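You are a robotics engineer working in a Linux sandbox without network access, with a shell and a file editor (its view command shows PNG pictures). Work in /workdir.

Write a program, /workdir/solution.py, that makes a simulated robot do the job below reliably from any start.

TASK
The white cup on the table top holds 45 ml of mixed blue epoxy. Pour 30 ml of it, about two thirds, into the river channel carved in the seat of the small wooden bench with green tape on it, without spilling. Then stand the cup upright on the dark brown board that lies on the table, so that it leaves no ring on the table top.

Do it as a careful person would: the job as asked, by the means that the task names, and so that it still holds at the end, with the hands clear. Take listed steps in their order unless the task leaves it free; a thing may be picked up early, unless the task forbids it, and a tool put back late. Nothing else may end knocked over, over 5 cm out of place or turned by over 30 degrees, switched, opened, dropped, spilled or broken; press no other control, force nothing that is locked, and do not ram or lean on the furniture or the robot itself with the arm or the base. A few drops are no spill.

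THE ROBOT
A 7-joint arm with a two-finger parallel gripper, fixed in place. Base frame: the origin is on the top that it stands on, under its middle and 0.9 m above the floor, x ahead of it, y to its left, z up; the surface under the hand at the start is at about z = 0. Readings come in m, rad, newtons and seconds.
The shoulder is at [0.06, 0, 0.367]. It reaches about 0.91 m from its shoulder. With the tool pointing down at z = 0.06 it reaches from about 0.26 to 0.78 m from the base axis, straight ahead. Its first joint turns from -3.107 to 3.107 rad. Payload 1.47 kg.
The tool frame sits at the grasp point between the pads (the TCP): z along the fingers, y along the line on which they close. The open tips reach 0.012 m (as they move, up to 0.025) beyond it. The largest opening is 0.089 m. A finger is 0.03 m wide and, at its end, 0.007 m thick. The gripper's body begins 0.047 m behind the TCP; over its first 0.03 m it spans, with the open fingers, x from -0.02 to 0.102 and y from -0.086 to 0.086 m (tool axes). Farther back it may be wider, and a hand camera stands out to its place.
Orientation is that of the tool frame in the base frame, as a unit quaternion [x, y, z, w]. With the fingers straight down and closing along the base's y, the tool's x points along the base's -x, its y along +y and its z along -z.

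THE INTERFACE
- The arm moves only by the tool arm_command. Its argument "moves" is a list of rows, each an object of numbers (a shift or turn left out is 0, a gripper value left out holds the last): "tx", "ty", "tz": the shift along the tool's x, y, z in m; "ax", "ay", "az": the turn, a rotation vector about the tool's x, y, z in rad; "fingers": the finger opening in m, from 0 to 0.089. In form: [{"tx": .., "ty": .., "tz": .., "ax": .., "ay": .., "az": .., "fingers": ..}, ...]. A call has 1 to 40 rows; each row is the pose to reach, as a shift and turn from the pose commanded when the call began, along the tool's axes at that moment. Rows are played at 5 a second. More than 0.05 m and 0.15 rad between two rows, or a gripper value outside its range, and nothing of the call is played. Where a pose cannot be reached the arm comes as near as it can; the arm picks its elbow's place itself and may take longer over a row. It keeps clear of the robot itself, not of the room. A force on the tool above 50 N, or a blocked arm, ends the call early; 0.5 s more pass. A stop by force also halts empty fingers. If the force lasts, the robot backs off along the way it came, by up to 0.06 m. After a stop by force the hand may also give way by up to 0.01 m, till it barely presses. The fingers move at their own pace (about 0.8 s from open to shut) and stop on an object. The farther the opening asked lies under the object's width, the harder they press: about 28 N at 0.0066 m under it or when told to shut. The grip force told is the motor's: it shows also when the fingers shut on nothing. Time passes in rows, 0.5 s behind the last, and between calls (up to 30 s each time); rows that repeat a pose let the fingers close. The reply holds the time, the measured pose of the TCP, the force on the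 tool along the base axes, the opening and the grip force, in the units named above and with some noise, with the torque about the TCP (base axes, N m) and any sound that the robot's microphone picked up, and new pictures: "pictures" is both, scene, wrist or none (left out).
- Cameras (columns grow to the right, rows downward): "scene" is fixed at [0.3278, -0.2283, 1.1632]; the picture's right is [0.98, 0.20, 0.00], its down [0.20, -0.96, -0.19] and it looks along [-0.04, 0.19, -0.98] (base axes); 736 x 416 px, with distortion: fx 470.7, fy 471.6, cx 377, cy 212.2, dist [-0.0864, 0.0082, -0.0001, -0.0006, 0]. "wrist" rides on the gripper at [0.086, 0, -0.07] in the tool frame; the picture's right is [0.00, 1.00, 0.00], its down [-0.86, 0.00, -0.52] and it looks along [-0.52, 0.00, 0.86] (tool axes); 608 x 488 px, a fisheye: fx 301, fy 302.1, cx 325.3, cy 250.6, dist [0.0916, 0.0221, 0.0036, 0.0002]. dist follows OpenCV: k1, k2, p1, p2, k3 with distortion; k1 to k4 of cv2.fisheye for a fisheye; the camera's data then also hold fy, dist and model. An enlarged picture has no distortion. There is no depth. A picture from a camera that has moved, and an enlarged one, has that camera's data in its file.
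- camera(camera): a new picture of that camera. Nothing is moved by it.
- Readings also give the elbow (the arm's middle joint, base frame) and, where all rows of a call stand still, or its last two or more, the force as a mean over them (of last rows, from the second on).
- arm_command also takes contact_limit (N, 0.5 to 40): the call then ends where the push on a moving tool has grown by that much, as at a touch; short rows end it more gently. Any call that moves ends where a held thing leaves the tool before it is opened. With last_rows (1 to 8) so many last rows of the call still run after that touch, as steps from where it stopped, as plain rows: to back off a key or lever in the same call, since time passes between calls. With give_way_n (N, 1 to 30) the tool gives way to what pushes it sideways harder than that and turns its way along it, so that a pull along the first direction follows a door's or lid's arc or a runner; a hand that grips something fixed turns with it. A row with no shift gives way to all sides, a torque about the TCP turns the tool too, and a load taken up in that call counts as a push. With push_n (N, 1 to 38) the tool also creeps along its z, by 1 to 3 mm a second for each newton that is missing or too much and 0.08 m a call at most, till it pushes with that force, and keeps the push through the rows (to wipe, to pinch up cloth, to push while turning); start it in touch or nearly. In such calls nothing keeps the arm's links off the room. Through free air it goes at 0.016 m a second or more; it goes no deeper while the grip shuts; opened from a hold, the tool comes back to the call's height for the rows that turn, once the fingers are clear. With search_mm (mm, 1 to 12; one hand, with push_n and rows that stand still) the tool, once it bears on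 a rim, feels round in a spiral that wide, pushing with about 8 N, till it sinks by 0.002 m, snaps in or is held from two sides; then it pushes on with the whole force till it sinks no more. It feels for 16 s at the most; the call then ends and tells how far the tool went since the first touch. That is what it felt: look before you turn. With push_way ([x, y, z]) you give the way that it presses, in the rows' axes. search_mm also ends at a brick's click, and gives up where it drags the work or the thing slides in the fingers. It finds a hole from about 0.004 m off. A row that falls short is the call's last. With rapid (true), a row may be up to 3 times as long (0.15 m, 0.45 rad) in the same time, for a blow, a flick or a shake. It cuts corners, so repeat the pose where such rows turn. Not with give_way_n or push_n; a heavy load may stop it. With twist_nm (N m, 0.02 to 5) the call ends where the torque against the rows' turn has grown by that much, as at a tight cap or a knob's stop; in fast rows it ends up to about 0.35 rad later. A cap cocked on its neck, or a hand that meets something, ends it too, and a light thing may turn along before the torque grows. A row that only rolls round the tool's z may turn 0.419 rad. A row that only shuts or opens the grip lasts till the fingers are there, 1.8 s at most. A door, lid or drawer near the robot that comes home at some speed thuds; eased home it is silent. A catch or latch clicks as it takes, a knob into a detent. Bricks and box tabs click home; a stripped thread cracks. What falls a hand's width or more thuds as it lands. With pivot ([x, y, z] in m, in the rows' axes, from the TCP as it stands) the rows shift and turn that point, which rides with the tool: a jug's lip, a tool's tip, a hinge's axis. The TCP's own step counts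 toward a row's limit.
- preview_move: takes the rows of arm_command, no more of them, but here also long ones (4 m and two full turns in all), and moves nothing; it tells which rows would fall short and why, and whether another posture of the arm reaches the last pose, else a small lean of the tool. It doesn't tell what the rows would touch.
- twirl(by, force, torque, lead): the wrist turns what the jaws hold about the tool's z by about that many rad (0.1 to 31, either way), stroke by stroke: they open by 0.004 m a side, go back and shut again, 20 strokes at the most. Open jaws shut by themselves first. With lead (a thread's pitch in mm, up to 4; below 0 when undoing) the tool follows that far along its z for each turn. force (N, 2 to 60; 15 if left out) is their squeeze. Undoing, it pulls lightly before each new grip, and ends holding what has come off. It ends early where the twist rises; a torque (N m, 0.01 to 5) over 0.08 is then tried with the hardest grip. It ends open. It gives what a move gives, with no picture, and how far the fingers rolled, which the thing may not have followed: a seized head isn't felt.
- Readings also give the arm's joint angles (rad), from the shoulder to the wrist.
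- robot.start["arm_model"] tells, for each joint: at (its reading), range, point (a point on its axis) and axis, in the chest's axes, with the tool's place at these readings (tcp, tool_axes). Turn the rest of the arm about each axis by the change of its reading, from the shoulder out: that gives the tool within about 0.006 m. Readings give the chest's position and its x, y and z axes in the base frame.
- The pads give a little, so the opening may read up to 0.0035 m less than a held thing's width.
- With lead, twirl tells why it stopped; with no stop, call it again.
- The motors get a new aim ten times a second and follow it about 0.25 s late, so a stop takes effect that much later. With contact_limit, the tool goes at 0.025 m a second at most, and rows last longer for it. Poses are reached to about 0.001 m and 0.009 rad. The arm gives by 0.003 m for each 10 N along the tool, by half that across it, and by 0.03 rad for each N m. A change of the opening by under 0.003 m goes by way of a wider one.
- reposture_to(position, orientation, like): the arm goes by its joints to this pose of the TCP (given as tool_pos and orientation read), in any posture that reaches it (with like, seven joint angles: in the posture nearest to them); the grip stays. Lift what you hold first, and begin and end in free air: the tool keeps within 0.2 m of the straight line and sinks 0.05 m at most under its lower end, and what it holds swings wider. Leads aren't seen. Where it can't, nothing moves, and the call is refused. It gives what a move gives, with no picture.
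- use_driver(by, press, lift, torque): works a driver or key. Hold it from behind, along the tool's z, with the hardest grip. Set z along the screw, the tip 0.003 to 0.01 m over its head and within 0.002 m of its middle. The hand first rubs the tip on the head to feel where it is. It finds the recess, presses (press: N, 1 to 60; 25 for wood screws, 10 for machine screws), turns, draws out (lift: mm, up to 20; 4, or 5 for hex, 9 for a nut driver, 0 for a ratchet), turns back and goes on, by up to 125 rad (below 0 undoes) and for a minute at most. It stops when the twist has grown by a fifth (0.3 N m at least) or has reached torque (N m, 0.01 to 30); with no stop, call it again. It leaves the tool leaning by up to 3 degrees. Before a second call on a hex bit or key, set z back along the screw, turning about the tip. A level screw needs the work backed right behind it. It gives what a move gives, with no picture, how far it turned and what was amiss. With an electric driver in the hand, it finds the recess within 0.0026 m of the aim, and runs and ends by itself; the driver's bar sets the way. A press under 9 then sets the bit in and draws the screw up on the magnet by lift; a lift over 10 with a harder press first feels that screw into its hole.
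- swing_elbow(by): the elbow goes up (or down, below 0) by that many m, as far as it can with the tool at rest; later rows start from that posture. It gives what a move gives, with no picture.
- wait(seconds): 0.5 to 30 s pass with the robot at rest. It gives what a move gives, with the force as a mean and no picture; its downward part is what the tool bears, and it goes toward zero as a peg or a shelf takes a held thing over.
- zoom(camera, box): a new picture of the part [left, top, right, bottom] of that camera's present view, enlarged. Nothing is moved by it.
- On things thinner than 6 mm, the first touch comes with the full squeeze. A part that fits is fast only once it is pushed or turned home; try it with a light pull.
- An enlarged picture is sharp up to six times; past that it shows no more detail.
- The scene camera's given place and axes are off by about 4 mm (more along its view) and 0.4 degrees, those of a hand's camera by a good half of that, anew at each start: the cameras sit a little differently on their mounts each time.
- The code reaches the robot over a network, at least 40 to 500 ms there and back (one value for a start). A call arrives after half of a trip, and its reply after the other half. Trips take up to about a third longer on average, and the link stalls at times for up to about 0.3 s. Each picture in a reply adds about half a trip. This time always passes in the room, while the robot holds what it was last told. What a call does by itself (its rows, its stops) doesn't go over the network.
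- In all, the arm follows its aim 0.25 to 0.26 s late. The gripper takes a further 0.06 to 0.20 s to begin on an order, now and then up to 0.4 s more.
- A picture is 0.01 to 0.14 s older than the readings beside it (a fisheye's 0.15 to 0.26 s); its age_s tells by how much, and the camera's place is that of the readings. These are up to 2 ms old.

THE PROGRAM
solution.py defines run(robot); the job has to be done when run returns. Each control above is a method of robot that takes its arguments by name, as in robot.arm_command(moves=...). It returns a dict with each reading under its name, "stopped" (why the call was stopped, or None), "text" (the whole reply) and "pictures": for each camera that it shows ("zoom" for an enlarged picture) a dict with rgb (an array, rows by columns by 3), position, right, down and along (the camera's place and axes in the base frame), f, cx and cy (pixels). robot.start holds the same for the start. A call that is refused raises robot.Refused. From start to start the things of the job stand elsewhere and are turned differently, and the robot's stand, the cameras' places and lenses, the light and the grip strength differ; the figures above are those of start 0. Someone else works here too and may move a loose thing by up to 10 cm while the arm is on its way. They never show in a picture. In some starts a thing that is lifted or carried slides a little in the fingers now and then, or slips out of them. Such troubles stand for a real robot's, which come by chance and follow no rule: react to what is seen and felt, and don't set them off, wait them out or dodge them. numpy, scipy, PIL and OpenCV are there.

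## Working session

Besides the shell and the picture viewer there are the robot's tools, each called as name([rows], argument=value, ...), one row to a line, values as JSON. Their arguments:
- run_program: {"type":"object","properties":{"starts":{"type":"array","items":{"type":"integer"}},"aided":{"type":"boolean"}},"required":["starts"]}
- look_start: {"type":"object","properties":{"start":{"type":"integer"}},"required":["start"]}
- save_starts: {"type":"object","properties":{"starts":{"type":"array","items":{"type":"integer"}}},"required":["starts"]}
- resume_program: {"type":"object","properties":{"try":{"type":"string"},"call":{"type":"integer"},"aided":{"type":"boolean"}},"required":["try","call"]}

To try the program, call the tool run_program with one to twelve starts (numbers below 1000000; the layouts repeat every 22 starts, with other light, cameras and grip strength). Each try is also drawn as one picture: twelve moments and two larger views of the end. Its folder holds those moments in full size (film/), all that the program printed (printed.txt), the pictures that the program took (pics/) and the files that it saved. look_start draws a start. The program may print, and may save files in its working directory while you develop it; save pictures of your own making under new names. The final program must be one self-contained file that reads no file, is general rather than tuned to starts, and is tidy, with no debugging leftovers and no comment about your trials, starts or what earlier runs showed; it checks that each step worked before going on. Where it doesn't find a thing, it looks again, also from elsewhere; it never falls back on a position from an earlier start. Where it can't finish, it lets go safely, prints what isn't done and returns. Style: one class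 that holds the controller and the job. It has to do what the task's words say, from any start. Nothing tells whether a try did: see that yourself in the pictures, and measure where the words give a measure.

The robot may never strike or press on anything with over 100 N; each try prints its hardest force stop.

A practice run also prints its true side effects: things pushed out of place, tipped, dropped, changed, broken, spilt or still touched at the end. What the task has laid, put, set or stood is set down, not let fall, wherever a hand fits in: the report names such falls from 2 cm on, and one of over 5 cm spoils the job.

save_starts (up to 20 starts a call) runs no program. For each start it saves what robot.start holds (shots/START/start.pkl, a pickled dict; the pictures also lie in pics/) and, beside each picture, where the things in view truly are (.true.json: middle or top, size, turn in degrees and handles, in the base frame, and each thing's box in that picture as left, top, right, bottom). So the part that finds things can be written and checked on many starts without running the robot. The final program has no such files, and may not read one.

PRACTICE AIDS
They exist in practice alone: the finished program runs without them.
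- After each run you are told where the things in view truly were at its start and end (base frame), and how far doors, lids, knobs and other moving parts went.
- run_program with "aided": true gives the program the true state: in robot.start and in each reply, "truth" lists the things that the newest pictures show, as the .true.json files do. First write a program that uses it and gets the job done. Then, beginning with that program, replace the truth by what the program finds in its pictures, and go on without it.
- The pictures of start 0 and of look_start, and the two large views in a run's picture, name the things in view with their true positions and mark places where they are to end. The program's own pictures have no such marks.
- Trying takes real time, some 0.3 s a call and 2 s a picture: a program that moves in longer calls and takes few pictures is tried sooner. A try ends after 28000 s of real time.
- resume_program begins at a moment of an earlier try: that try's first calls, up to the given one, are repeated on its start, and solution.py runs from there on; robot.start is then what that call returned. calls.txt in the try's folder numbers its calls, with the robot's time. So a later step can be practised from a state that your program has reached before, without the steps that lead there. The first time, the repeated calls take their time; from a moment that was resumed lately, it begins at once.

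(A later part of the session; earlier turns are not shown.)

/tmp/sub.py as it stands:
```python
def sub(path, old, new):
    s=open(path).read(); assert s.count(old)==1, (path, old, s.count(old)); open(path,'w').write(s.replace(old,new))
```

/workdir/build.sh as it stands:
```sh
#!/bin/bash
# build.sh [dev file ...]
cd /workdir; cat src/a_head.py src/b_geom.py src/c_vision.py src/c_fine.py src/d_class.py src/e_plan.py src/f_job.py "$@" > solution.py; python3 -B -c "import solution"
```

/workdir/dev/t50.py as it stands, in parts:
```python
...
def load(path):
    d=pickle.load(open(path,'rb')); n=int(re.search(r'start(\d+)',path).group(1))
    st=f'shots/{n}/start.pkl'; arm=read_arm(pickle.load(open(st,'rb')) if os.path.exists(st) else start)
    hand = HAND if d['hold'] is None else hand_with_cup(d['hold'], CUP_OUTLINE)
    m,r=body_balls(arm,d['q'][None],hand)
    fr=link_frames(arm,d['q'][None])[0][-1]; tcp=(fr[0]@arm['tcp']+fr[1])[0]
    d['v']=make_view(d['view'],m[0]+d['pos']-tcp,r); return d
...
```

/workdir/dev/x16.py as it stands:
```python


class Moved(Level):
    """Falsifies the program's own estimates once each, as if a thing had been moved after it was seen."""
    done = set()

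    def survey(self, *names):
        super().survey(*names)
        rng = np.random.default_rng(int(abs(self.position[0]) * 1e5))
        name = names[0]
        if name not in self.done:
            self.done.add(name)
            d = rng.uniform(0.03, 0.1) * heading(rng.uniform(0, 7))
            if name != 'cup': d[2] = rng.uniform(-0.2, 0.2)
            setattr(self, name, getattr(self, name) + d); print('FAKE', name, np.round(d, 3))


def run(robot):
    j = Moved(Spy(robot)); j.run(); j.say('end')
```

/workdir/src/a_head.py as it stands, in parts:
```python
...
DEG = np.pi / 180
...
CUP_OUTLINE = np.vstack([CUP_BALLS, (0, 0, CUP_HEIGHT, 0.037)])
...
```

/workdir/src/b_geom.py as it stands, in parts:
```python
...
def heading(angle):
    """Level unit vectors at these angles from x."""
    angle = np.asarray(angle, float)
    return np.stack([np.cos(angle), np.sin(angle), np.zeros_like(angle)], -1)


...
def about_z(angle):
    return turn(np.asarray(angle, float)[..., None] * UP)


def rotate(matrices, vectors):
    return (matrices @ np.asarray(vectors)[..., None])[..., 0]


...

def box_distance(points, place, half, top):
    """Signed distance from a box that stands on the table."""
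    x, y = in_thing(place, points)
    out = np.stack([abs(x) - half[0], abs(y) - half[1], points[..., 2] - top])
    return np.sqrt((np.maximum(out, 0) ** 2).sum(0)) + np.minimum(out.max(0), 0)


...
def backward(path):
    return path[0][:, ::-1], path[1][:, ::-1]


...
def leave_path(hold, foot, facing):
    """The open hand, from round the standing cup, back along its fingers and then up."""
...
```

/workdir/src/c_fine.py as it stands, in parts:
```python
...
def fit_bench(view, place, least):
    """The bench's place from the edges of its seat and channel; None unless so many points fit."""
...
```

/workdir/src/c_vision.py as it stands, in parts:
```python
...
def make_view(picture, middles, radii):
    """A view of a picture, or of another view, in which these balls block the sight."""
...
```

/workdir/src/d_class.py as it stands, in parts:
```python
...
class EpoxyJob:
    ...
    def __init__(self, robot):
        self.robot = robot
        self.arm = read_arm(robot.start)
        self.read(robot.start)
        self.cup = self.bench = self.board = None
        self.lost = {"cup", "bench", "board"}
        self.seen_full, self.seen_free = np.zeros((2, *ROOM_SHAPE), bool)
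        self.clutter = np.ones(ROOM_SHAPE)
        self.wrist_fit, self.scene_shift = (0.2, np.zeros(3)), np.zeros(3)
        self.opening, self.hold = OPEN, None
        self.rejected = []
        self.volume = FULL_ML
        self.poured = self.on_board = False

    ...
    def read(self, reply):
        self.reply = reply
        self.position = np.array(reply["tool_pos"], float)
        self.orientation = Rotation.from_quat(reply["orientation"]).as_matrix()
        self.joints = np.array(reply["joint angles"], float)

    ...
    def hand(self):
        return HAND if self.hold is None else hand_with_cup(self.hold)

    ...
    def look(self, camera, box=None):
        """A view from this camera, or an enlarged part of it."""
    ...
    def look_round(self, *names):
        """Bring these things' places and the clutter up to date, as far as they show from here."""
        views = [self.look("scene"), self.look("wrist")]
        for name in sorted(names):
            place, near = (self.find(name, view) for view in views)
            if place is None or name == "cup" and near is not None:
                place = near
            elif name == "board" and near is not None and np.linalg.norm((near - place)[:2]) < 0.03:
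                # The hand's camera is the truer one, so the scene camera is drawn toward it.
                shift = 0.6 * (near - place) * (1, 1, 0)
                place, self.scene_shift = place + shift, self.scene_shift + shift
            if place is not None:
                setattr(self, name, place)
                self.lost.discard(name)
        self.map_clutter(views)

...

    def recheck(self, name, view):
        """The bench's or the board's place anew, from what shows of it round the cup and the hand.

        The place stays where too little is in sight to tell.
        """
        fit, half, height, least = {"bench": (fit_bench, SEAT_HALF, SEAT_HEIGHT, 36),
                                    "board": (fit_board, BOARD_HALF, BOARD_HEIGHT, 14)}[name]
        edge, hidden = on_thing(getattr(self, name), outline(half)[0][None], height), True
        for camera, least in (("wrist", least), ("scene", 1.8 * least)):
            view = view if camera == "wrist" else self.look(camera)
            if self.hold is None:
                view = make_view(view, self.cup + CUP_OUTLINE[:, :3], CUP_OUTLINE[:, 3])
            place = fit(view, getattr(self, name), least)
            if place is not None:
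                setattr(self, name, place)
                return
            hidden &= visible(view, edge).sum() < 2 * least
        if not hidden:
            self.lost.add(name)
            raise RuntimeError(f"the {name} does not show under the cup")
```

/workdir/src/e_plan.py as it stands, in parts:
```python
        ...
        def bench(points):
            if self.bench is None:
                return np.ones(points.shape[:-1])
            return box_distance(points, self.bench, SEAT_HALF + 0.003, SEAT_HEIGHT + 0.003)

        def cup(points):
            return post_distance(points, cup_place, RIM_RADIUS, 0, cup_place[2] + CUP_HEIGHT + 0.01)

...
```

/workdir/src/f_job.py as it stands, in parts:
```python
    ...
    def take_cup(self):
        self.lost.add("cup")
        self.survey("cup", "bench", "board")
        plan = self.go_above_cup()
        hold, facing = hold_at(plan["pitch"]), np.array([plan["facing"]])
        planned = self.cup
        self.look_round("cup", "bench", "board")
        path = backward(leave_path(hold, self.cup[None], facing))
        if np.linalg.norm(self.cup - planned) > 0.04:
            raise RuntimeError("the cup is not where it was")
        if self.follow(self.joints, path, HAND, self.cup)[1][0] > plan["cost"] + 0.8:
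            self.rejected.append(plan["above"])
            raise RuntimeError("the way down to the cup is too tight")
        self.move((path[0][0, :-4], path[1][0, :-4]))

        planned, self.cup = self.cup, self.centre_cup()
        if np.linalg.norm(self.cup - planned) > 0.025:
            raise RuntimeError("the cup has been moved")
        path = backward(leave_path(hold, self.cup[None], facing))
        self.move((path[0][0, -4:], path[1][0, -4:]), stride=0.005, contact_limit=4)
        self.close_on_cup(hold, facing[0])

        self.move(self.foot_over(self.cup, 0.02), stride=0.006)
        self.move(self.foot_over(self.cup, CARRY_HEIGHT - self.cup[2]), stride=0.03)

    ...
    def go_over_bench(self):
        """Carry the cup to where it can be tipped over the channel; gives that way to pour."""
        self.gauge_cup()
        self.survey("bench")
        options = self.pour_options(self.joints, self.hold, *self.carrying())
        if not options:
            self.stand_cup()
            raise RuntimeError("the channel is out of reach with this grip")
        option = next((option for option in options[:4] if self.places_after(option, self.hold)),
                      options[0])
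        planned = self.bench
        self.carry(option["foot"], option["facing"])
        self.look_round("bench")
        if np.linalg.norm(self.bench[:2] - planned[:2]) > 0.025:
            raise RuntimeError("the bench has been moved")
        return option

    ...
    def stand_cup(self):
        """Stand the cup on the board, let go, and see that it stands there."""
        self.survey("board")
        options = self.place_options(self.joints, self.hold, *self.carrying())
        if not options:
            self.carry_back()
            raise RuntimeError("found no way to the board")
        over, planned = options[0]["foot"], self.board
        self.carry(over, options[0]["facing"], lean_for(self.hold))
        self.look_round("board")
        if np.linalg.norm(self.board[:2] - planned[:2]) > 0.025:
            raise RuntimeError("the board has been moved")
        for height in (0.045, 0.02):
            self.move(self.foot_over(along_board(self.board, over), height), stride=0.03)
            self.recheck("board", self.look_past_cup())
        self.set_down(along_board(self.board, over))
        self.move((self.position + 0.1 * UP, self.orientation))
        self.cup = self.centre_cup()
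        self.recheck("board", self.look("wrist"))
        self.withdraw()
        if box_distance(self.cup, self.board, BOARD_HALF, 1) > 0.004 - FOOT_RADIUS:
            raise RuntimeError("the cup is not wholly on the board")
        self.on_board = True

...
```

```bash
cd /workdir; cat > /tmp/t3.py <<'EOF'
import sys; sys.path.insert(0,'/tmp')
from sub import sub
sub('src/b_geom.py','''def box_distance(''','''def spacing(place, other):
    """How far apart two places are, seen from above; infinite if the first is unknown."""
    return np.inf if place is None else np.hypot(*(place - other)[:2])


def box_distance(''')
F='src/d_class.py'
s=open(F).read(); i=s.index('    def recheck(')
s=s[:i]+'''    def recheck(self, name, view):
        """The bench's or the board's place anew, from what shows of it round the cup and the hand.

        Where too little shows to measure the place, a few edges must at least confirm it.
        """
        fit, enough = (fit_bench, 36) if name == "bench" else (fit_board, 14)
        known, confirmed = getattr(self, name), False
        for camera, least in (("wrist", enough), ("scene", 1.8 * enough)):
            view = view if camera == "wrist" else self.look(camera)
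            if self.hold is None:
                view = make_view(view, self.cup + CUP_OUTLINE[:, :3], CUP_OUTLINE[:, 3])
            place = fit(view, known, least)
            if place is not None:
                setattr(self, name, place)
                return
            confirmed |= spacing(fit(view, known, 14), known) < 0.012
        if not confirmed:
            self.doubt(name)

    def doubt(self, name):
        """A thing that does not show is sought again. Found at the same place, it is only hidden."""
        before, self.doubted[name] = self.doubted.get(name), getattr(self, name)
        if spacing(before, getattr(self, name)) > 0.02:
            self.lost.add(name)
            raise RuntimeError(f"the {name} does not show where it was")
'''
open(F,'w').write(s)
sub(F,'''        self.lost = {"cup", "bench", "board"}
''','''        self.lost, self.doubted = {"cup", "bench", "board"}, {}
''')
sub(F,'''elif name == "board" and near is not None and np.linalg.norm((near - place)[:2]) < 0.03:''','''elif name == "board" and spacing(near, place) < 0.03:''')
sub(F,"A thing that does not show is sought again. Found at the same place, it is only hidden.","A thing that does not show is sought again; found at the same place, it was hidden.")
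F='src/f_job.py'
sub(F,'''        planned = self.cup
        self.look_round("cup", "bench", "board")
        path = backward(leave_path(hold, self.cup[None], facing))
        if np.linalg.norm(self.cup - planned) > 0.04:
            raise RuntimeError("the cup is not where it was")
''','''        planned = self.cup
        self.lost.add("cup")
        self.look_round("cup", "bench", "board")
        if "cup" in self.lost:
            self.doubt("cup")
        if spacing(self.cup, planned) > 0.04:
            raise RuntimeError("the cup is not where it was")
        path = backward(leave_path(hold, self.cup[None], facing))
''')
sub(F,"np.linalg.norm(self.cup - planned) > 0.025","spacing(self.cup, planned) > 0.025")
sub(F,"np.linalg.norm(self.bench[:2] - planned[:2]) > 0.025","spacing(self.bench, planned) > 0.025")
sub(F,"np.linalg.norm(self.board[:2] - planned[:2]) > 0.025","spacing(self.board, planned) > 0.025")
EOF
python3 /tmp/t3.py; ./build.sh; awk 'length > 100 {print FILENAME":"FNR": "$0}' src/*.py
cat > dev/t51.py <<'EOF'
import sys; sys.path.insert(0,'dev')
from t50 import *
rng=np.random.default_rng(0)
bad=tot=0
for f in sorted(glob.glob('runs/*/say.txt')):
    for l in open(f):
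        m=re.match(r'\[ *(\d+).*recheck bench (\w+)',l)
        if not m: continue
        n=int(m.group(1)); o=f'{f[5:-8]:14s} {m.group(2):7s}'
        ds=[load(f'{f[:-8]}/v{k:03d}.pkl') for k in ([n] if m.group(2)=='wrist' else [n-1,n])]
        t=ds[0]['truth'].get('model bench'); true=np.r_[t['centre'][:2],t['yaw']*DEG]
        if m.group(2)=='hidden': print(o,[round(spacing(fit_bench(d['v'],d['bench'],14),d['bench'])*1000,1) for d in ds])
        for k in range(12):
            dd=rng.uniform(0.03,0.1)*heading(rng.uniform(0,7)); dd[2]=rng.uniform(-.2,.2)*(k%2); known=true+dd; tot+=1
            for d,least in zip(ds,(36,65)):
                p=fit_bench(d['v'],known,least)
                if p is not None:
                    if spacing(p,true)>0.012: bad+=1; print('   wrong fit',o,d['camera'],np.round(rotate(about_z(-true[2]),dd),3),np.round(spacing(p,true),3))
                    break
                if spacing(fit_bench(d['v'],known,14),known)<0.012: bad+=1; print('   wrong confirm',o,d['camera'],np.round(rotate(about_z(-true[2]),dd),3)); break
print(bad,tot)
EOF
python3 dev/t51.py
```

```text
   wrong confirm 027_start6     wrist   wrist [ 0.096 -0.     0.   ]
   wrong fit 028_start14    wrist   wrist [ 0.031 -0.004  0.153] 0.013
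   wrong fit 028_start14    wrist   wrist [0.031 0.016 0.03 ] 0.014
028_start6     hidden  [np.float64(2.7), np.float64(0.5)]
   wrong confirm 028_start8     wrist   wrist [0.023 0.05  0.   ]
033_start1     hidden  [np.float64(3.5), inf]
   wrong fit 033_start17    wrist   wrist [ 0.041  0.004 -0.191] 0.017
   wrong confirm 033_start31    scene   wrist [-0.052 -0.061  0.   ]
033_start7     hidden  [np.float64(1.6), np.float64(0.7)]
   wrong confirm 034_start11    wrist   wrist [-0.048  0.047  0.   ]
034_start13    hidden  [np.float64(8.5), inf]
034_start28    hidden  [np.float64(7.0), inf]
   wrong confirm 034_start36    wrist   wrist [-0.026 -0.056  0.   ]
037_start100   hidden  [np.float64(3.2), inf]
037_start103   hidden  [inf, np.float64(0.5)]
038_start100   hidden  [np.float64(2.8), inf]
044_start100   hidden  [np.float64(2.5), inf]
044_start107   hidden  [np.float64(2.2), np.float64(0.5)]
045_start2     hidden  [inf, inf]
045_start5     hidden  [inf, inf]
8 624
```

```bash
cd /workdir; ./build.sh dev/h1.py dev/x13.py dev/x16.py
```

```text
(no output)
```

run_program(starts=[2,5,7,13,12,19], aided=true)

```text
start 2: the program ran to its end; ended at 140 s after 75 calls; force stops 0; side effects: none; picture: runs/046_start2/film.png
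truly, at the start (base frame, m): mixing cup middle [0.536, -0.302, 0.047], turned 157.0 degrees; model bench middle [0.721, 0.171, 0.1], turned -109.0 degrees; walnut offcut middle [0.801, -0.317, 0.01], turned -41.0 degrees; rasp disc middle [0.233, -0.057, 0.101], turned to 0.0 degrees (shut 0.0, open 360.0)
truly, at the end (base frame, m): mixing cup middle [0.793, -0.324, 0.066], turned 127.0 degrees; model bench middle [0.721, 0.171, 0.1], turned -109.0 degrees; walnut offcut middle [0.801, -0.317, 0.01], turned -41.0 degrees
truly, parts that move: rasp disc turns from 0 (shut) to 360 (open) degrees: 0 at the start, 0 to 0 on the way, 0 at the end; cam clamp lever turns from 0 (shut) to 90 (open) degrees: 0 at the start, 0 to 0 on the way, 0 at the end; grinder switch slides from 0 (shut) to 12 (open) mm: 0 at the start, 0 to 0 on the way, 0 at the end; tape tail turns from -8 (shut) to 120 (open) degrees: 0 at the start, 0 to 0 on the way, 0 at the end
FAKE cup [0.046 0.03  0.   ]
FAKE bench [-0.098  0.014  0.069]
Trouble: the bench has been moved.
   at ['attempt:1540', 'finish:1572', 'pour:1451', 'go_over_bench:1710', 'go_over_bench:1407']
   volume law 13.2 -> 13.9 reading [(14.5, 82)]
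FAKE board [-0.031  0.019 -0.068]
   !! slide 61 123.3 0.0769 0.0763 1.3
LEVEL 15.7 oval -0.001 (117) own 13.9
Poured about 31 ml into the channel.
The cup stands on the board.

start 5: the program ran to its end; ended at 202 s after 97 calls; force stops 0; side effects: none; picture: runs/046_start5/film.png
truly, at the start (base frame, m): mixing cup middle [0.596, -0.327, 0.047], turned -164.0 degrees; model bench middle [0.696, 0.106, 0.1], turned 91.0 degrees; walnut offcut middle [0.804, -0.279, 0.01], turned 19.0 degrees; rasp disc middle [0.233, -0.057, 0.101], turned to 0.0 degrees (shut 0.0, open 360.0)
truly, at the end (base frame, m): mixing cup middle [0.804, -0.277, 0.066], turned -178.0 degrees; model bench middle [0.696, 0.106, 0.1], turned 91.0 degrees; walnut offcut middle [0.804, -0.279, 0.01], turned 19.0 degrees; short tape strip middle [0.762, -0.007, 0.183], turned 91.0 degrees
truly, parts that move: rasp disc turns from 0 (shut) to 360 (open) degrees: 0 at the start, 0 to 0 on the way, 0 at the end; cam clamp lever turns from 0 (shut) to 90 (open) degrees: 0 at the start, 0 to 0 on the way, 0 at the end
FAKE cup [ 0.068 -0.053  0.   ]
Trouble: the cup is not where it was.
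   at ['attempt:1540', 'finish:1570', 'take_cup:1350']
FAKE bench [ 0.068  0.049 -0.073]
Trouble: the bench does not show where it was.
   at ['attempt:1540', 'finish:1572', 'pour:1459', 'pour_once:1436', 'recheck:1702', 'recheck:1126', 'doubt:1133']
   !! slide 61 146.5 0.0779 0.0772 3.2
   volume law 13.4 -> 13.3 reading [(13.2, 92)]
FAKE board [-0.078  0.055 -0.103]
Trouble: the board has been moved.
   at ['attempt:1540', 'finish:1573', 'stand_cup:1759', 'stand_cup:1480']
LEVEL 12.6 oval -0.009 (100) own 13.3
Poured about 32 ml into the channel.
The cup stands on the board.

start 7: the program ran to its end; ended at 204 s after 90 calls; force stops 0; side effects: none; picture: runs/046_start7/film.png
truly, at the start (base frame, m): mixing cup middle [0.305, 0.255, 0.047], turned -136.0 degrees; model bench middle [0.456, 0.117, 0.1], turned -149.0 degrees; walnut offcut middle [0.269, 0.591, 0.01], turned -176.0 degrees; long tape strip middle [0.365, 0.145, 0.178], turned -149.0 degrees
truly, at the end (base frame, m): mixing cup middle [0.278, 0.556, 0.066], turned -76.0 degrees; model bench middle [0.456, 0.117, 0.1], turned -149.0 degrees; walnut offcut middle [0.269, 0.591, 0.01], turned -176.0 degrees
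truly, parts that move: rasp disc turns from 0 (shut) to 360 (open) degrees: 0 at the start, 0 to 0 on the way, 0 at the end; cam clamp lever turns from 0 (shut) to 90 (open) degrees: 0 at the start, 0 to 0 on the way, 0 at the end; tape tail turns from -8 (shut) to 120 (open) degrees: 0 at the start, 0 to 0 on the way, 0 at the end
FAKE cup [0.067 0.064 0.   ]
Trouble: the cup is not where it was.
   at ['attempt:1540', 'finish:1570', 'take_cup:1350']
FAKE bench [ 0.053  0.002 -0.028]
Trouble: the bench does not show where it was.
   at ['attempt:1540', 'finish:1572', 'pour:1459', 'pour_once:1436', 'recheck:1702', 'recheck:1126', 'doubt:1133']
   volume law 16.6 -> 14.9 reading [(13.1, 90)]
FAKE board [ 0.038  0.011 -0.046]
LEVEL 16.7 oval 0.000 (120) own 14.9
Poured about 30 ml into the channel.
The cup stands on the board.

start 13: the program ran to its end; ended at 201 s after 110 calls; force stops 0; side effects: none; picture: runs/046_start13/film.png
truly, at the start (base frame, m): mixing cup middle [0.272, 0.127, 0.047], turned 22.0 degrees; model bench middle [0.275, -0.257, 0.1], turned -175.0 degrees; walnut offcut middle [0.568, 0.153, 0.01], turned -71.0 degrees; short tape strip middle [0.382, -0.179, 0.183], turned -175.0 degrees; long tape strip middle [0.21, -0.208, 0.178], turned -175.0 degrees
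truly, at the end (base frame, m): mixing cup middle [0.582, 0.157, 0.066], turned -54.0 degrees; model bench middle [0.275, -0.257, 0.1], turned -175.0 degrees; walnut offcut middle [0.568, 0.153, 0.01], turned -71.0 degrees; short tape strip middle [0.382, -0.179, 0.183], turned -175.0 degrees; cam clamp lever middle [0.778, 0.026, 0.016], turned to 0.0 degrees (shut 0.0, open 90.0); rasp disc middle [0.767, -0.143, 0.101], turned to 0.0 degrees (shut 0.0, open 360.0)
truly, parts that move: tape tail turns from -8 (shut) to 120 (open) degrees: 0 at the start, 0 to 0 on the way, 0 at the end; cam clamp lever turns from 0 (shut) to 90 (open) degrees: 0 at the start, 0 to 0 on the way, 0 at the end; rasp disc turns from 0 (shut) to 360 (open) degrees: 0 at the start, 0 to 0 on the way, 0 at the end
FAKE cup [-0.018  0.097  0.   ]
Trouble: the cup is not where it was.
   at ['attempt:1540', 'finish:1570', 'take_cup:1350']
FAKE bench [-0.017  0.082  0.044]
Trouble: the bench does not show where it was.
   at ['attempt:1540', 'finish:1572', 'pour:1459', 'pour_once:1436', 'recheck:1702', 'recheck:1126', 'doubt:1133']
   volume law 16.7 -> 16.9 reading [(17.0, 80)]
FAKE board [-0.026  0.061  0.056]
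Trouble: the board does not show where it was.
   at ['attempt:1540', 'finish:1573', 'stand_cup:1759', 'stand_cup:1483', 'recheck:1702', 'recheck:1126', 'doubt:1133']
LEVEL 18.0 oval 0.000 (120) own 16.9
Poured about 28 ml into the channel.
The cup stands on the board.

start 12: the program ran to its end; ended at 190 s after 97 calls; force stops 0; side effects: none; picture: runs/046_start12/film.png
truly, at the start (base frame, m): mixing cup middle [0.3, -0.468, 0.047], turned -172.0 degrees; model bench middle [0.55, -0.642, 0.1], turned -136.0 degrees; walnut offcut middle [0.19, -0.624, 0.01], turned 23.0 degrees; rasp disc middle [0.124, -0.205, 0.101], turned to 0.0 degrees (shut 0.0, open 360.0)
truly, at the end (base frame, m): mixing cup middle [0.179, -0.608, 0.066], turned -161.0 degrees; model bench middle [0.55, -0.642, 0.1], turned -136.0 degrees; walnut offcut middle [0.19, -0.624, 0.01], turned 23.0 degrees; long tape strip middle [0.469, -0.643, 0.178], turned -136.0 degrees
truly, parts that move: rasp disc turns from 0 (shut) to 360 (open) degrees: 0 at the start, 0 to 0 on the way, 0 at the end; cam clamp lever turns from 0 (shut) to 90 (open) degrees: 0 at the start, 0 to 0 on the way, 0 at the end
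FAKE cup [0.052 0.031 0.   ]
Trouble: the cup is not where it was.
   at ['attempt:1540', 'finish:1570', 'take_cup:1350']
FAKE bench [0.018 0.062 0.131]
   !! slide 27 57.7 0.077 0.0764 3.1
Trouble: the bench has been moved.
   at ['attempt:1540', 'finish:1572', 'pour:1451', 'go_over_bench:1710', 'go_over_bench:1407']
   volume law 15.6 -> 15.1 reading [(14.7, 75)]
FAKE board [ 0.067  0.005 -0.066]
   !! slide 60 128.7 0.0768 0.0758 2.3
Trouble: the board does not show where it was.
   at ['attempt:1540', 'finish:1573', 'stand_cup:1759', 'stand_cup:1483', 'recheck:1702', 'recheck:1126', 'doubt:1133']
LEVEL 15.5 oval 0.000 (120) own 15.1
Poured about 30 ml into the channel.
The cup stands on the board.

start 19: the program ran to its end; ended at 209 s after 105 calls; force stops 0; side effects: none; picture: runs/046_start19/film.png
truly, at the start (base frame, m): mixing cup middle [0.493, 0.012, 0.047], turned 49.0 degrees; model bench middle [0.225, -0.301, 0.1], turned 150.0 degrees; walnut offcut middle [0.346, 0.069, 0.01], turned -168.0 degrees
truly, at the end (base frame, m): mixing cup middle [0.353, 0.05, 0.066], turned -12.0 degrees; model bench middle [0.225, -0.301, 0.1], turned 150.0 degrees; walnut offcut middle [0.346, 0.069, 0.01], turned -168.0 degrees; long tape strip middle [0.202, -0.209, 0.178], turned 150.0 degrees; short tape strip middle [0.359, -0.303, 0.183], turned 150.0 degrees
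truly, parts that move: rasp disc turns from 0 (shut) to 360 (open) degrees: 0 at the start, 0 to 0 on the way, 0 at the end; cam clamp lever turns from 0 (shut) to 90 (open) degrees: 0 at the start, 0 to 0 on the way, 0 at the end
FAKE cup [-0.006 -0.047  0.   ]
Trouble: the cup is not where it was.
   at ['attempt:1540', 'finish:1570', 'take_cup:1350']
   !! stopped 20 stopped in row 5: the held thing left the tool; the commande
FAKE bench [0.095 0.004 0.005]
Trouble: the bench has been moved.
   at ['attempt:1540', 'finish:1572', 'pour:1451', 'go_over_bench:1710', 'go_over_bench:1407']
   volume law 15.8 -> 14.0 reading [(12.1, 76)]
FAKE board [-0.05  -0.033 -0.049]
Trouble: the board does not show where it was.
   at ['attempt:1540', 'finish:1573', 'stand_cup:1759', 'stand_cup:1483', 'recheck:1702', 'recheck:1126', 'doubt:1133']
   !! slide 88 180.3 0.077 0.0763 1.0
LEVEL 11.0 oval 0.010 (119) own 14.0
Poured about 31 ml into the channel.
The cup stands on the board.
```

```bash
cd /workdir; sed -n 8,30p runs/046_start19/log.txt | cut -c1-170; sed -n 15,26p runs/046_start19/calls.txt | cut -c1-200; cut -c1-200 runs/046_start19/say.txt | sed -n 9,40p
```

```text
17 44.4 arm_command gap 0.0888 f 0.0 pos [0.4923, 0.0217, 0.0587] F [0.3, -0.1, 0.0] [([0.493, 0.012, 0.047], 0)]
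19 46.8 arm_command gap 0.0888 f 0.0 pos [0.4928, 0.0223, 0.057] F [-0.7, 0.6, -0.6] [([0.493, 0.012, 0.047], 0)]
20 49.3 grip gap 0.0763 f 0.4 pos [0.4928, 0.0215, 0.0566] F [-0.2, -0.3, 0.8] [([0.493, 0.01, 0.047], 0)]
21 50.6 wait gap 0.0763 f 0.9 pos [0.4928, 0.0216, 0.0566] F [0.9, 0.3, 1.9] [([0.493, 0.01, 0.047], 0)]
22 52.8 arm_command gap 0.0763 f 0.9 pos [0.4929, 0.0228, 0.0781] F [0.2, -0.1, -0.4] [([0.493, 0.011, 0.069], 0)]
23 55.9 arm_command gap 0.0763 f 0.0 pos [0.4931, 0.0219, 0.3138] F [0.0, 0.8, 0.0] [([0.494, 0.01, 0.304], 1)]
24 57.2 wait gap 0.0763 f 0.3 pos [0.4939, 0.0215, 0.3134] F [0.2, 0.8, -0.1] [([0.494, 0.01, 0.304], 0)]
25 58.5 wait gap 0.0763 f 0.7 pos [0.4939, 0.0215, 0.3134] F [0.0, 0.0, -0.9] [([0.494, 0.01, 0.304], 0)]
29 67.1 arm_command gap 0.0763 f 0.4 pos [0.3123, -0.2855, 0.312] F [0.2, -0.2, -0.7] [([0.308, -0.296, 0.303], 0)]
32 71.7 arm_command gap 0.0763 f 0.4 pos [0.3123, -0.2855, 0.3105] F [0.0, -0.7, -0.5] [([0.308, -0.296, 0.301], 0)]
33 73.5 wait gap 0.0763 f 0.4 pos [0.3123, -0.2855, 0.3105] F [0.1, 0.2, -0.6] [([0.308, -0.296, 0.301], 0)]
37 80.2 arm_command gap 0.0763 f 0.1 pos [0.2149, -0.2888, 0.312] F [-0.6, -0.7, 0.1] [([0.21, -0.299, 0.302], 1)]
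38 81.5 wait gap 0.0763 f 0.9 pos [0.2152, -0.2888, 0.312] F [0.0, 0.6, 0.6] [([0.21, -0.299, 0.302], 1)]
42 88.5 arm_command gap 0.0769 f 1.1 pos [0.2052, -0.2842, 0.2828] F [-1.1, -0.7, -0.7] [([0.194, -0.292, 0.276], 45)]
45 92.9 arm_command gap 0.0769 f 0.6 pos [0.2095, -0.2837, 0.2944] F [0.8, 0.1, -0.8] [([0.197, -0.29, 0.29], 64)]
46 94.2 wait gap 0.0769 f 0.7 pos [0.2094, -0.2838, 0.2944] F [0.0, 0.0, -1.0] [([0.197, -0.29, 0.29], 64)]
48 101.5 arm_command gap 0.0769 f 0.9 pos [0.212, -0.2869, 0.298] F [0.4, 0.0, -0.8] [([0.199, -0.294, 0.295], 71)]
49 107.9 arm_command gap 0.0769 f 0.6 pos [0.2157, -0.2888, 0.3014] F [0.0, -0.2, -0.4] [([0.202, -0.295, 0.299], 79)]
50 109.7 wait gap 0.0769 f 0.7 pos [0.2156, -0.2888, 0.3014] F [-0.4, 0.3, -0.1] [([0.202, -0.295, 0.299], 79)]
52 113.4 arm_command gap 0.0769 f 0.7 pos [0.2168, -0.2894, 0.3034] F [0.4, 0.1, -0.3] [([0.203, -0.296, 0.301], 80)]
53 122.2 wait gap 0.0769 f 0.2 pos [0.2168, -0.2894, 0.3035] F [0.3, 0.2, 0.1] [([0.203, -0.296, 0.301], 80)]
55 126.3 arm_command gap 0.0769 f 0.8 pos [0.2064, -0.2832, 0.2868] F [-0.5, 0.7, 0.1] [([0.195, -0.29, 0.281], 55)]
56 128.6 wait gap 0.0769 f 0.6 pos [0.2064, -0.2832, 0.2869] F [0.9, -0.1, 0.1] [([0.195, -0.29, 0.281], 55)]
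15 35.4 s camera
16 36.1 s zoom
17 44.4 s arm_command
18 44.7 s camera
19 46.8 s arm_command
20 49.3 s arm_command
21 50.6 s wait
22 52.8 s arm_command
23 55.9 s arm_command
24 57.2 s wait
25 58.5 s wait
26 58.8 s camera
[ 16   35.0] centre_cup | gap 0.0888 f 0.2 | cup [-0.1  0.1 -0. ] bench 0.3 2.0 -0.2 board 1.4 -2.7 -0.2
[ 18   44.4] gauge hold [-9.  -0.6 58.6] up [ 0.963  0.005 -0.27 ] | gap 0.0888 f 0.0 | held [0.1 0.7 0.1] tilt 0.3/0 bench 0.3 2.0 -0.2 board 1.4 -2.7 -0.2
[ 21   50.6] grip 0.0760 | gap 0.0763 f 0.9 | cup [ 0.4  2.9 -0. ] bench 0.3 2.0 -0.2 board 1.4 -2.7 -0.2
[ 26   58.5] gauge hold [-11.1  -0.2  56.7] up [ 0.963  0.003 -0.268] | gap 0.0763 f 0.7 | held [ 0.2  0.5 -0.4] tilt 0.4/0 bench 0.3 2.0 -0.2 board 1.4 -2.7 -0.2
[ 28   58.5] look_round ('bench',) lost set() cam 0.49 [-0.6 -1.6 -0.6] | gap 0.0763 f 0.7 | held [ 0.2  0.5 -0.4] tilt 0.4/0 bench 0.3 2.0 -0.2 board 1.4 -2.7 -0.2
[ 31   67.1] look_round ('bench',) lost set() cam 0.49 [-0.6 -1.6 -0.6] | gap 0.0763 f 0.4 | held [-0.1  0.3 -0.8] tilt 0.4/0 bench 0.8 2.0 -0.6 board 1.4 -2.7 -0.2
[ 33   73.5] recovered | gap 0.0763 f 0.4 | held [-0.3  0.4 -0.2] tilt 0.3/0 bench 0.8 2.0 -0.6 board 1.4 -2.7 -0.2
[ 34   73.5] gauge hold [-11.6  -0.4  56.8] up [ 0.963  0.002 -0.269] | gap 0.0763 f 0.4 | held [-0.3 -0.2 -0.3] tilt 0.4/0 bench 0.8 2.0 -0.6 board 1.4 -2.7 -0.2
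[ 36   73.5] look_round ('bench',) lost set() cam 0.49 [-0.6 -1.6 -0.6] | gap 0.0763 f 0.4 | held [-0.3 -0.2 -0.3] tilt 0.4/0 bench 0.8 2.0 -0.6 board 1.4 -2.7 -0.2
[ 40   81.5] look_round ('bench',) lost set() cam 0.49 [-0.6 -1.6 -0.6] | gap 0.0763 f 0.9 | held [ 0.6 -0.4  0.2] tilt 0.2/1 bench 0.3 2.0 -0.2 board 1.4 -2.7 -0.2
[ 40   81.5] over cost 0.84 share 0.44 side 90 dq [ 0.02 -0.03 -0.02  0.01 -0.01  0.02  0.  ] | gap 0.0763 f 0.9 | held [ 0.6 -0.4  0.2] tilt 0.2/1 bench 0.3 2.0 -0.2 board 1.4 -2.7 -0.2
[ 41   81.5] gauge hold [-11.4  -0.3  57.1] up [ 0.965  0.004 -0.262] | gap 0.0763 f 0.9 | held [ 0.7 -0.2 -0.2] tilt 0.6/1 bench 0.3 2.0 -0.2 board 1.4 -2.7 -0.2
[ 43   88.5] gauge hold [-11.2  -0.6  57.3] up [ 0.965  0.01  -0.262] | gap 0.0769 f 1.1 | held [-0.8  0.7 -0.9] tilt 44.9/45 bench 0.3 2.0 -0.2 board 1.4 -2.7 -0.2
[ 44   88.5] recheck bench scene | gap 0.0769 f 1.1 | held [-0.8  0.7 -0.9] tilt 44.9/45 bench 0.3 2.0 0.0 board 1.4 -2.7 -0.2
[ 47   94.2] gauge hold [-11.3  -1.   57.5] up [ 0.966  0.015 -0.257] | gap 0.0769 f 0.7 | held [-0.6 -0.1 -1.1] tilt 63.6/64 bench 0.3 2.0 0.0 board 1.4 -2.7 -0.2
[ 49  107.9] tilt 77.8 | gap 0.0769 f 0.6 | held [-0.2  0.4 -0.8] tilt 78.1/79 bench 0.3 2.0 0.0 board 1.4 -2.7 -0.2
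[ 51  109.7] gauge hold [-11.   -1.3  57.4] up [ 0.966  0.013 -0.257] | gap 0.0769 f 0.7 | held [-0.1  0.5 -1.1] tilt 78.2/79 bench 0.3 2.0 0.0 board 1.4 -2.7 -0.2
[ 52  113.4] tilt 79.8 | gap 0.0769 f 0.7 | held [ 0.1  1.  -0.7] tilt 79.6/80 bench 0.3 2.0 0.0 board 1.4 -2.7 -0.2
[ 54  122.2] gauge hold [-11.   -1.5  57.4] up [ 0.966  0.013 -0.259] | gap 0.0769 f 0.2 | held [ 0.1  0.9 -0.9] tilt 79.6/80 bench 0.3 2.0 0.0 board 1.4 -2.7 -0.2
[ 59  135.3] gauge hold [-11.3  -0.3  57.1] up [ 0.966  0.008 -0.26 ] | gap 0.0764 f 0.0 | held [ 0.4 -0.1 -0.8] tilt 0.5/1 bench 0.3 2.0 0.0 board 1.4 -2.7 -0.2
[ 60  135.3] VOLUME 15.8 -> 14.0 | gap 0.0764 f 0.0 | held [ 0.4 -0.1 -0.8] tilt 0.5/1 bench 0.3 2.0 0.0 board 1.4 -2.7 -0.2
[ 62  135.3] look_round ('board',) lost set() cam 0.49 [-0.6 -1.6 -0.6] | gap 0.0764 f 0.0 | held [ 0.4 -0.1 -0.8] tilt 0.5/1 bench 0.3 2.0 0.0 board 1.4 -2.7 -0.2
[ 66  143.7] look_round ('board',) lost set() cam 0.49 [-0.6 -1.6 -0.6] | gap 0.0764 f 0.4 | held [ 0.6 -0.3 -0.6] tilt 0.9/1 bench 0.3 2.0 0.0 board 23.1 -58.6 -3.0
[ 70  151.2] gauge hold [-11.7  -1.1  57.1] up [ 0.966  0.009 -0.257] | gap 0.0764 f 0.7 | held [ 0.5 -0.4 -0.8] tilt 1.1/1 bench 0.3 2.0 0.0 board 23.1 -58.6 -3.0
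[ 73  157.9] recovered | gap 0.0766 f 0.8 | held [ 0.  -0.8 -0.4] tilt 0.2/0 bench 0.3 2.0 0.0 board 23.1 -58.6 -3.0
[ 75  157.9] look_round ('board',) lost {'board'} cam 0.49 [-0.6 -1.6 -0.6] | gap 0.0766 f 0.8 | held [ 0.  -0.8 -0.4] tilt 0.2/0 bench 0.3 2.0 0.0 board 23.1 -58.6 -3.0
[ 78  163.4] look_round ('board',) lost set() cam 0.49 [-0.6 -1.6 -0.6] | gap 0.0766 f 0.5 | held [ 0.2 -0.9 -0.3] tilt 0.4/1 bench 0.3 2.0 0.0 board 1.4 -2.7 -0.2
[ 81  168.5] look_round ('board',) lost set() cam 0.49 [-0.6 -1.6 -0.6] | gap 0.0766 f 0.5 | held [ 0.4 -1.5 -0.9] tilt 0.8/1 bench 0.3 2.0 0.0 board 1.4 -2.7 -0.2
[ 85  175.9] gauge hold [-11.4  -0.7  57.2] up [ 0.966  0.004 -0.26 ] | gap 0.077 f 1.0 | held [-0.  -0.3 -0.9] tilt 0.7/1 bench 0.3 2.0 0.0 board 1.4 -2.7 -0.2
[ 86  175.9] recheck board scene | gap 0.077 f 1.0 | held [-0.  -0.3 -0.9] tilt 0.7/1 bench 0.3 2.0 0.0 board 1.4 -2.7 -0.2
[ 89  180.3] gauge hold [-11.6  -0.9  57.1] up [ 0.966  0.004 -0.258] | gap 0.0763 f 1.0 | held [-0.1  0.1 -0.8] tilt 0.8/1 bench 0.3 2.0 0.0 board 1.4 -2.7 -0.2
[ 89  180.3] recheck board wrist | gap 0.0763 f 1.0 | held [-0.1  0.1 -0.8] tilt 0.8/1 bench 0.3 2.0 0.0 board -0.6 1.8 1.1
```

```bash
cd /workdir; for f in x10 x11 x12 x14 x15; do echo "#### $f"; cat dev/$f.py | head -60; done; for r in runs/03[6-9]* runs/04[0-3]*; do echo "== $r"; head -c 900 $r/printed.txt; done
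```

```text
#### x10


class Stress(Dev):
    def truth_cup(self):
        v = self.look('wrist'); t = self.robot.truth['mixing cup']
        return v, np.array(t['centre']), t['tilt']

    def close_on_cup(self, hold, facing):
        self.cup = self.truth_cup()[1] * (1, 1, 0) + self.cup[2] * UP
        self.move(tool_for(hold, self.cup, about_z(facing)), stride=0.003)
        self.hold = hold; self.snap('open'); self.hold = None
        self.grip(SHUT); self.hold = hold; self.snap('shut')

    def snap(self, what):
        v, c, tilt = self.truth_cup()
        foot, att = self.cup_pose()
        self.look_closer(v, foot + 0.02 * att[:, 2] + ring(0.04, 0))
        o = np.round(((c - foot) @ att - 0.047 * UP) * 1000)
        s = f"{what} {o} t{tilt} f{self.reply['grip_force']}"
        self.say(s)
        if not hasattr(self, 'last') or np.abs(o - self.last).max() > 2: print(self.robot.n, s); self.last = o

    def move(self, path, **k):
        for _ in range(3):
            stopped = self.try_move(path, **k); self.check_grip()
            if not stopped: return
            print('stopped', self.robot.n, stopped[:50]); path = np.reshape(path[0], (-1, 3)), np.reshape(path[1], (-1, 3, 3))
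            i = np.linalg.norm(path[0] - self.position, axis=1).argmin(); path = path[0][i:], path[1][i:]

    def run(self):
        self.robot.loud = False
        self.take_cup(); self.snap('lifted')
        for k in range(3):
            o = self.pour_options(self.joints, self.hold, *self.carrying())[0]
            self.carry(o['foot'], o['facing']); self.snap('bench')
            self.tilt(o, 0, 45 * DEG, 0.08); self.look('wrist')
            self.tilt(o, 45 * DEG, 0, 0.08); self.pause(2); self.snap('untilted')
            p = self.place_options(self.joints, self.hold, *self.carrying())[0]
            self.carry(p['foot'], p['facing']); self.snap('board')
            f = np.array([p['facing']])
            if k == 0:
                self.move(lift_path(self.hold, p['foot'][None], f, [0.06]), stride=0.03); self.snap('low')
                self.move(lift_path(self.hold, p['foot'][None], f, [CARRY_HEIGHT]), stride=0.03)
        print('kept')


def run(robot):
    try: Stress(Spy(robot)).run()
    except (RuntimeError, IndexError) as e: print('END', e)
#### x11


SHUT = 0.076


class Light(Stress):
    def check_grip(self):
        if self.hold is not None and self.reply['grip_force'] < 0.6:
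            self.snap('slack')
            if self.robot.truth['mixing cup']['centre'][2] < self.position[2] - 0.05: raise RuntimeError('dropped')


def run(robot):
    j = Light(Spy(robot))
    try: j.run()
    except (RuntimeError, IndexError) as e: print('END', j.robot.n, e)
#### x12
PITCHES = np.array([45, 37]) * DEG
STANDOFF = 0.07
#### x14


class Tight(Level):
    done = False

    def tilt(self, option, start, end, swing):
        super().tilt(option, start, end, swing)
        if swing < 0.01 and not self.done:
            self.done = True
            fs = []
            for _ in range(3):
                self.pause(0.5); fs.append(self.reply['grip_force'])
            self.grip(self.opening - TIGHTEN)
            for _ in range(3):
                self.pause(0.5); fs.append(self.reply['grip_force'])
            print('forces', fs)


def run(robot):
    j = Tight(Spy(robot)); j.run(); j.say('end')
#### x15


SHUT = 0.0797
== runs/036_start100
start 82.0 gap 0.0768 f 4.6 F [0.1, -0.4, -1.0] stopped None [([0.483, -0.681, 0.286], 77, {})] []
wait 83.1 gap 0.0768 f 4.8 F [-0.3, -0.3, -0.6] stopped None [([0.483, -0.681, 0.286], 77, {})] []
wait 84.3 gap 0.0768 f 4.3 F [0.9, -0.2, -0.5] stopped None [([0.483, -0.681, 0.286], 77, {})] []
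wait 85.4 gap 0.0768 f 5.3 F [0.0, -0.3, -0.5] stopped None [([0.483, -0.681, 0.286], 77, {})] []
tighten 88.0 gap 0.0749 f 5.9 F [-0.8, 0.2, -0.6] stopped None [([0.483, -0.682, 0.286], 77, {})] []
wait 89.3 gap 0.0749 f 6.2 F [-0.2, 0.1, 0.1] stopped None [([0.483, -0.682, 0.286], 77, {})] []
wait 90.4 gap 0.0749 f 6.3 F [0.5, -0.1, -0.8] stopped None [([0.483, -0.682, 0.286], 77, {})] []
wait 91.6 gap 0.0749 f 6.5 F [-0.2, 1.4, 0.4] stopped None [([0.483, -0.682, 0.286], 77, {})] []
wait 92.7 gap 0.0749 f 5.7 F [-0.5, -0.5, -0.5] stopped None [([0.483, -0.682, 0.286], 77, {})] []
== runs/037_start100
   !! stopped 12 stopped in row 5: the held thing left the tool; the commande
   volume law 16.8 -> 15.1 reading [(13.5, 96)]
LEVEL (np.float64(8.6), np.int64(91)) own 15.1
Poured about 30 ml into the channel.
The cup stands on the board.
== runs/037_start103
   volume law 13.7 -> 13.3 reading [(13.0, 96)]
LEVEL (np.float64(13.0), np.int64(120)) own 13.3
Poured about 32 ml into the channel.
The cup stands on the board.
== runs/037_start104
   !! stopped 34 stopped in row 7: the held thing left the tool; the commande
   volume law 15.9 -> 15.9 reading [(14.9, 36)]
LEVEL (np.float64(17.4), np.int64(119)) own 15.9
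Poured about 29 ml into the channel.
The cup stands on the board.
== runs/038_start100
   !! stopped 12 stopped in row 5: the held thing left the tool; the commande
   !! 16 heard: crack
   !! stopped 16 stopped in row 5: the held thing left the tool; the commande
   !! tighten 16 (0.0764, 0.0) 0.0729 0.0738 1.8
   !! tighten 38 (0.0734, 0.7) 0.0698 0.0722 14.9
forces [1.0, 0.8, 0.7, 6.4, 6.6, 6.6]
   !! stopped 52 stopped in row 4: the held thing left the tool; the commande
   !! tighten 56 (0.0698, 0.0) 0.0667 0.0666 0.0
Trouble: the cup is not in the fingers.
   at ['attempt:1486', 'finish:1517', 'pour:1411', 'measure_content:1639', 'measure_content:1374', 'move:903', 'check_grip:934']
Trouble: the cup does not show where it stood.
   at ['attempt:1486', 'finish:1515', 'take_cup:1308', 'centre_cup:1619', 'centre_cup:1057']
Trouble: found no way to take the cup.
   at ['attempt:1486', 'finish:1515', 'take_cup:1296', 'go_above_cup:1615', 'go_above_cup:1291']
Trouble: foun== runs/038_start102
   !! slide 14 41.5 0.0775 0.0768 2.7
   !! tighten 32 (0.0769, 2.2) 0.0729 0.075 6.0
forces [2.1, 2.1, 2.2, 6.0, 6.5, 6.6]
   volume law 15.4 -> 14.7 reading [(13.9, 65)]
LEVEL (np.float64(7.8), np.int64(101)) own 14.7
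Poured about 30 ml into the channel.
The cup stands on the board.
== runs/039_start100
0.0853..0.0853 29.3 gap 0.0847 f 0.0  [([0.3, -0.468, 0.047], 0)] []
0.0822..0.0822 30.6 gap 0.0819 f 0.1  [([0.3, -0.468, 0.047], 0)] []
0.0791..0.0791 32.0 gap 0.079 f 0.7  [([0.3, -0.468, 0.047], 0)] []
0.076..0.076 34.1 gap 0.0772 f 4.2 stopped in row 1: the held thing left the too [([0.299, -0.469, 0.047], 0)] []
   mean force 2.48
0.089..0.089 42.2 gap 0.0882 f 0.1  [([0.299, -0.469, 0.047], 0)] []
0.0791..0.0791 43.3 gap 0.0786 f 0.8  [([0.299, -0.469, 0.047], 0)] []
0.076..0.076 44.3 gap 0.0736 f 20.0  [([0.299, -0.47, 0.047], 0)] []
   mean force 0.17
0.089..0.089 52.4 gap 0.089 f 0.0  [([0.299, -0.469, 0.047], 0)] []
0.076..0.076 53.6 gap 0.0763 f 0.1  [([0.298, -0.469, 0.047], 0)] []
   mean force 0.07
0.089..0.089 61.7 gap 0.0887 f 0.1  [([0.298, -0.469, 0.047], 0)] []
0.076..0.076 63.6 gap 0.0761 f 0.2  [([0.298, -0.469, 0.047], 0)] []
   mean force 0.08
0.089..0.089 71.9 ga== runs/040_start100
direct: dt 1.3 gap 0.0761 f 0.0 | then 0.0761 f 0.1 then 0.0761 f 0.0 
direct wiggle: dt 1.3 gap 0.0759 f 0.1 | then 0.0759 f 0.0 then 0.0759 f 0.0 
ramp1mm: dt 3.8 gap 0.0761 f 0.0 | then 0.0761 f 0.1 then 0.0761 f 0.1 
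ramp1mm wiggle: dt 3.8 gap 0.0756 f 0.1 | then 0.0756 f 0.1 then 0.0756 f 0.0 
ramp4mm: dt 2.2 gap 0.0757 f 0.0 | then 0.0757 f 0.0 then 0.0757 f 0.0 
ramp4mm wiggle: dt 1.3 gap 0.0756 f 0.1 | then 0.0756 f 0.0 then 0.0756 f 0.0 
to 60 wiggle: dt 0.9 gap 0.0595 f 0.0 | then 0.0595 f 0.1 then 0.0595 f 0.1 
to 50 wiggle: dt 1.4 gap 0.05 f 0.0 | then 0.05 f 0.0 then 0.05 f 0.0 
to 40 wiggle: dt 1.4 gap 0.0406 f 0.0 | then 0.0406 f 0.0 then 0.0406 f 0.0 
to 20 wiggle: dt 1.4 gap 0.0197 f 0.1 | then 0.0197 f 0.1 then 0.0197 f 0.0 
pre: dt 1.8 gap 0.0764 f 0.1 | step 0.001: dt 1.4 gap 0.0754 f 0.0 | then 0.0754 f 0.0 then 0.0754 f 0.1 
pre: dt 1.9 gap 0.0761 f 0.0 | step 0.002== runs/041_start100
[0.076]: dt 1.1 gap 0.0763 f 5.6   | [(0.0762, 0.1), (0.0762, 0.4), (0.0762, 0.0)]
[0.076]: dt 1.0 gap 0.076 f 0.1   | [(0.076, 0.1), (0.076, 0.0), (0.076, 0.0)]
[0.076]: dt 1.3 gap 0.0761 f 0.1   | [(0.0761, 0.1), (0.0761, 0.1), (0.0761, 0.0)]
[0.076]: dt 1.1 gap 0.076 f 0.1   | [(0.076, 0.0), (0.076, 0.0), (0.076, 0.1)]
[0.076]: dt 1.2 gap 0.0759 f 0.1   | [(0.0759, 0.0), (0.0759, 0.2), (0.0759, 0.0)]
[0.076]: dt 1.2 gap 0.0761 f 0.0   | [(0.0761, 0.0), (0.0761, 0.1), (0.0761, 0.1)]
[0.076]: dt 1.0 gap 0.0761 f 0.1   | [(0.0761, 0.1), (0.0761, 0.0), (0.0761, 0.0)]
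[0.076]: dt 1.2 gap 0.0758 f 0.0   | [(0.0758, 0.1), (0.0758, 0.1), (0.0758, 0.0)]
[0.076, 0.076, 0.076, 0.076, 0.076]: dt 2.1 gap 0.076 f 0.1   | [(0.076, 0.1), (0.076, 0.1), (0.076, 0.0)]
[0.076, 0.076, 0.076, 0.076, 0.076]: dt 1.9 gap 0.0759 f 0.1   | [(0.0759, 0.1), (0.0759, 0.0), (0.0759, 0.0)]
[0.076, 0.076, 0.076, 0.07== runs/042_start100
[0.079]: dt 1.1 gap 0.0791 f 0.5   | [(0.0791, 0.6), (0.0791, 1.3), (0.0791, 1.1)]
[0.0785]: dt 1.0 gap 0.0792 f 1.0   | [(0.0792, 0.6), (0.0792, 0.7), (0.0792, 0.4)]
[0.0785]: dt 2.0 gap 0.079 f 0.1 LEFT  | [(0.079, 0.1), (0.079, 0.1), (0.079, 0.6)]
[0.078]: dt 1.1 gap 0.0783 f 1.1   | [(0.0782, 0.8), (0.0782, 0.8), (0.0782, 0.9)]
[0.078]: dt 1.2 gap 0.0784 f 0.9   | [(0.0784, 0.2), (0.0784, 0.6), (0.0784, 1.2)]
[0.078]: dt 1.2 gap 0.0782 f 0.5   | [(0.0782, 1.1), (0.0782, 0.4), (0.0782, 0.8)]
[0.0775]: dt 2.0 gap 0.0775 f 0.3 LEFT  | [(0.0775, 0.1), (0.0775, 0.1), (0.0775, 0.3)]
[0.0775]: dt 1.1 gap 0.0776 f 0.3   | [(0.0776, 0.2), (0.0776, 0.1), (0.0776, 0.2)]
[0.0775]: dt 1.0 gap 0.0776 f 0.0   | [(0.0776, 0.0), (0.0776, 0.1), (0.0776, 0.1)]
[0.077]: dt 1.4 gap 0.077 f 1.0   | [(0.0764, 0.3), (0.0764, 0.2), (0.0764, 0.2)]
[0.077]: dt 1.3 gap 0.0774 f 0.3   | [(0.0774, 1.1), (0.0774, == runs/043_start100
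0.0785 dt 1.0 0.077 16.6  | 3.7 0.0791 0.1
0.078 dt 1.3 0.0782 0.0  | 4.0 0.0782 0.2
0.078 dt 1.0 0.078 0.3  | 3.7 0.078 0.3
0.0775 dt 1.1 0.0778 0.4  | 3.9 0.0778 0.2
0.0775 dt 1.1 0.078 0.1  | 3.7 0.078 0.2
0.077 dt 1.1 0.0773 0.6  | 3.7 0.0773 0.6
0.077 dt 1.3 0.0772 0.7  | 3.9 0.0772 0.4
0.0765 dt 2.0 0.0765 0.0 LEFT | 4.6 0.0765 1.0
0.076 dt 1.2 0.0763 1.4  | 3.9 0.0763 1.1
```

```bash
cd /workdir; ./build.sh; cp solution.py /tmp/plain_047.py; tail -5 solution.py; wc -l solution.py
```

```text
            print("Not done: found no safe place to let go of the cup.")


def run(robot):
    EpoxyJob(robot).run()
1607 solution.py
```

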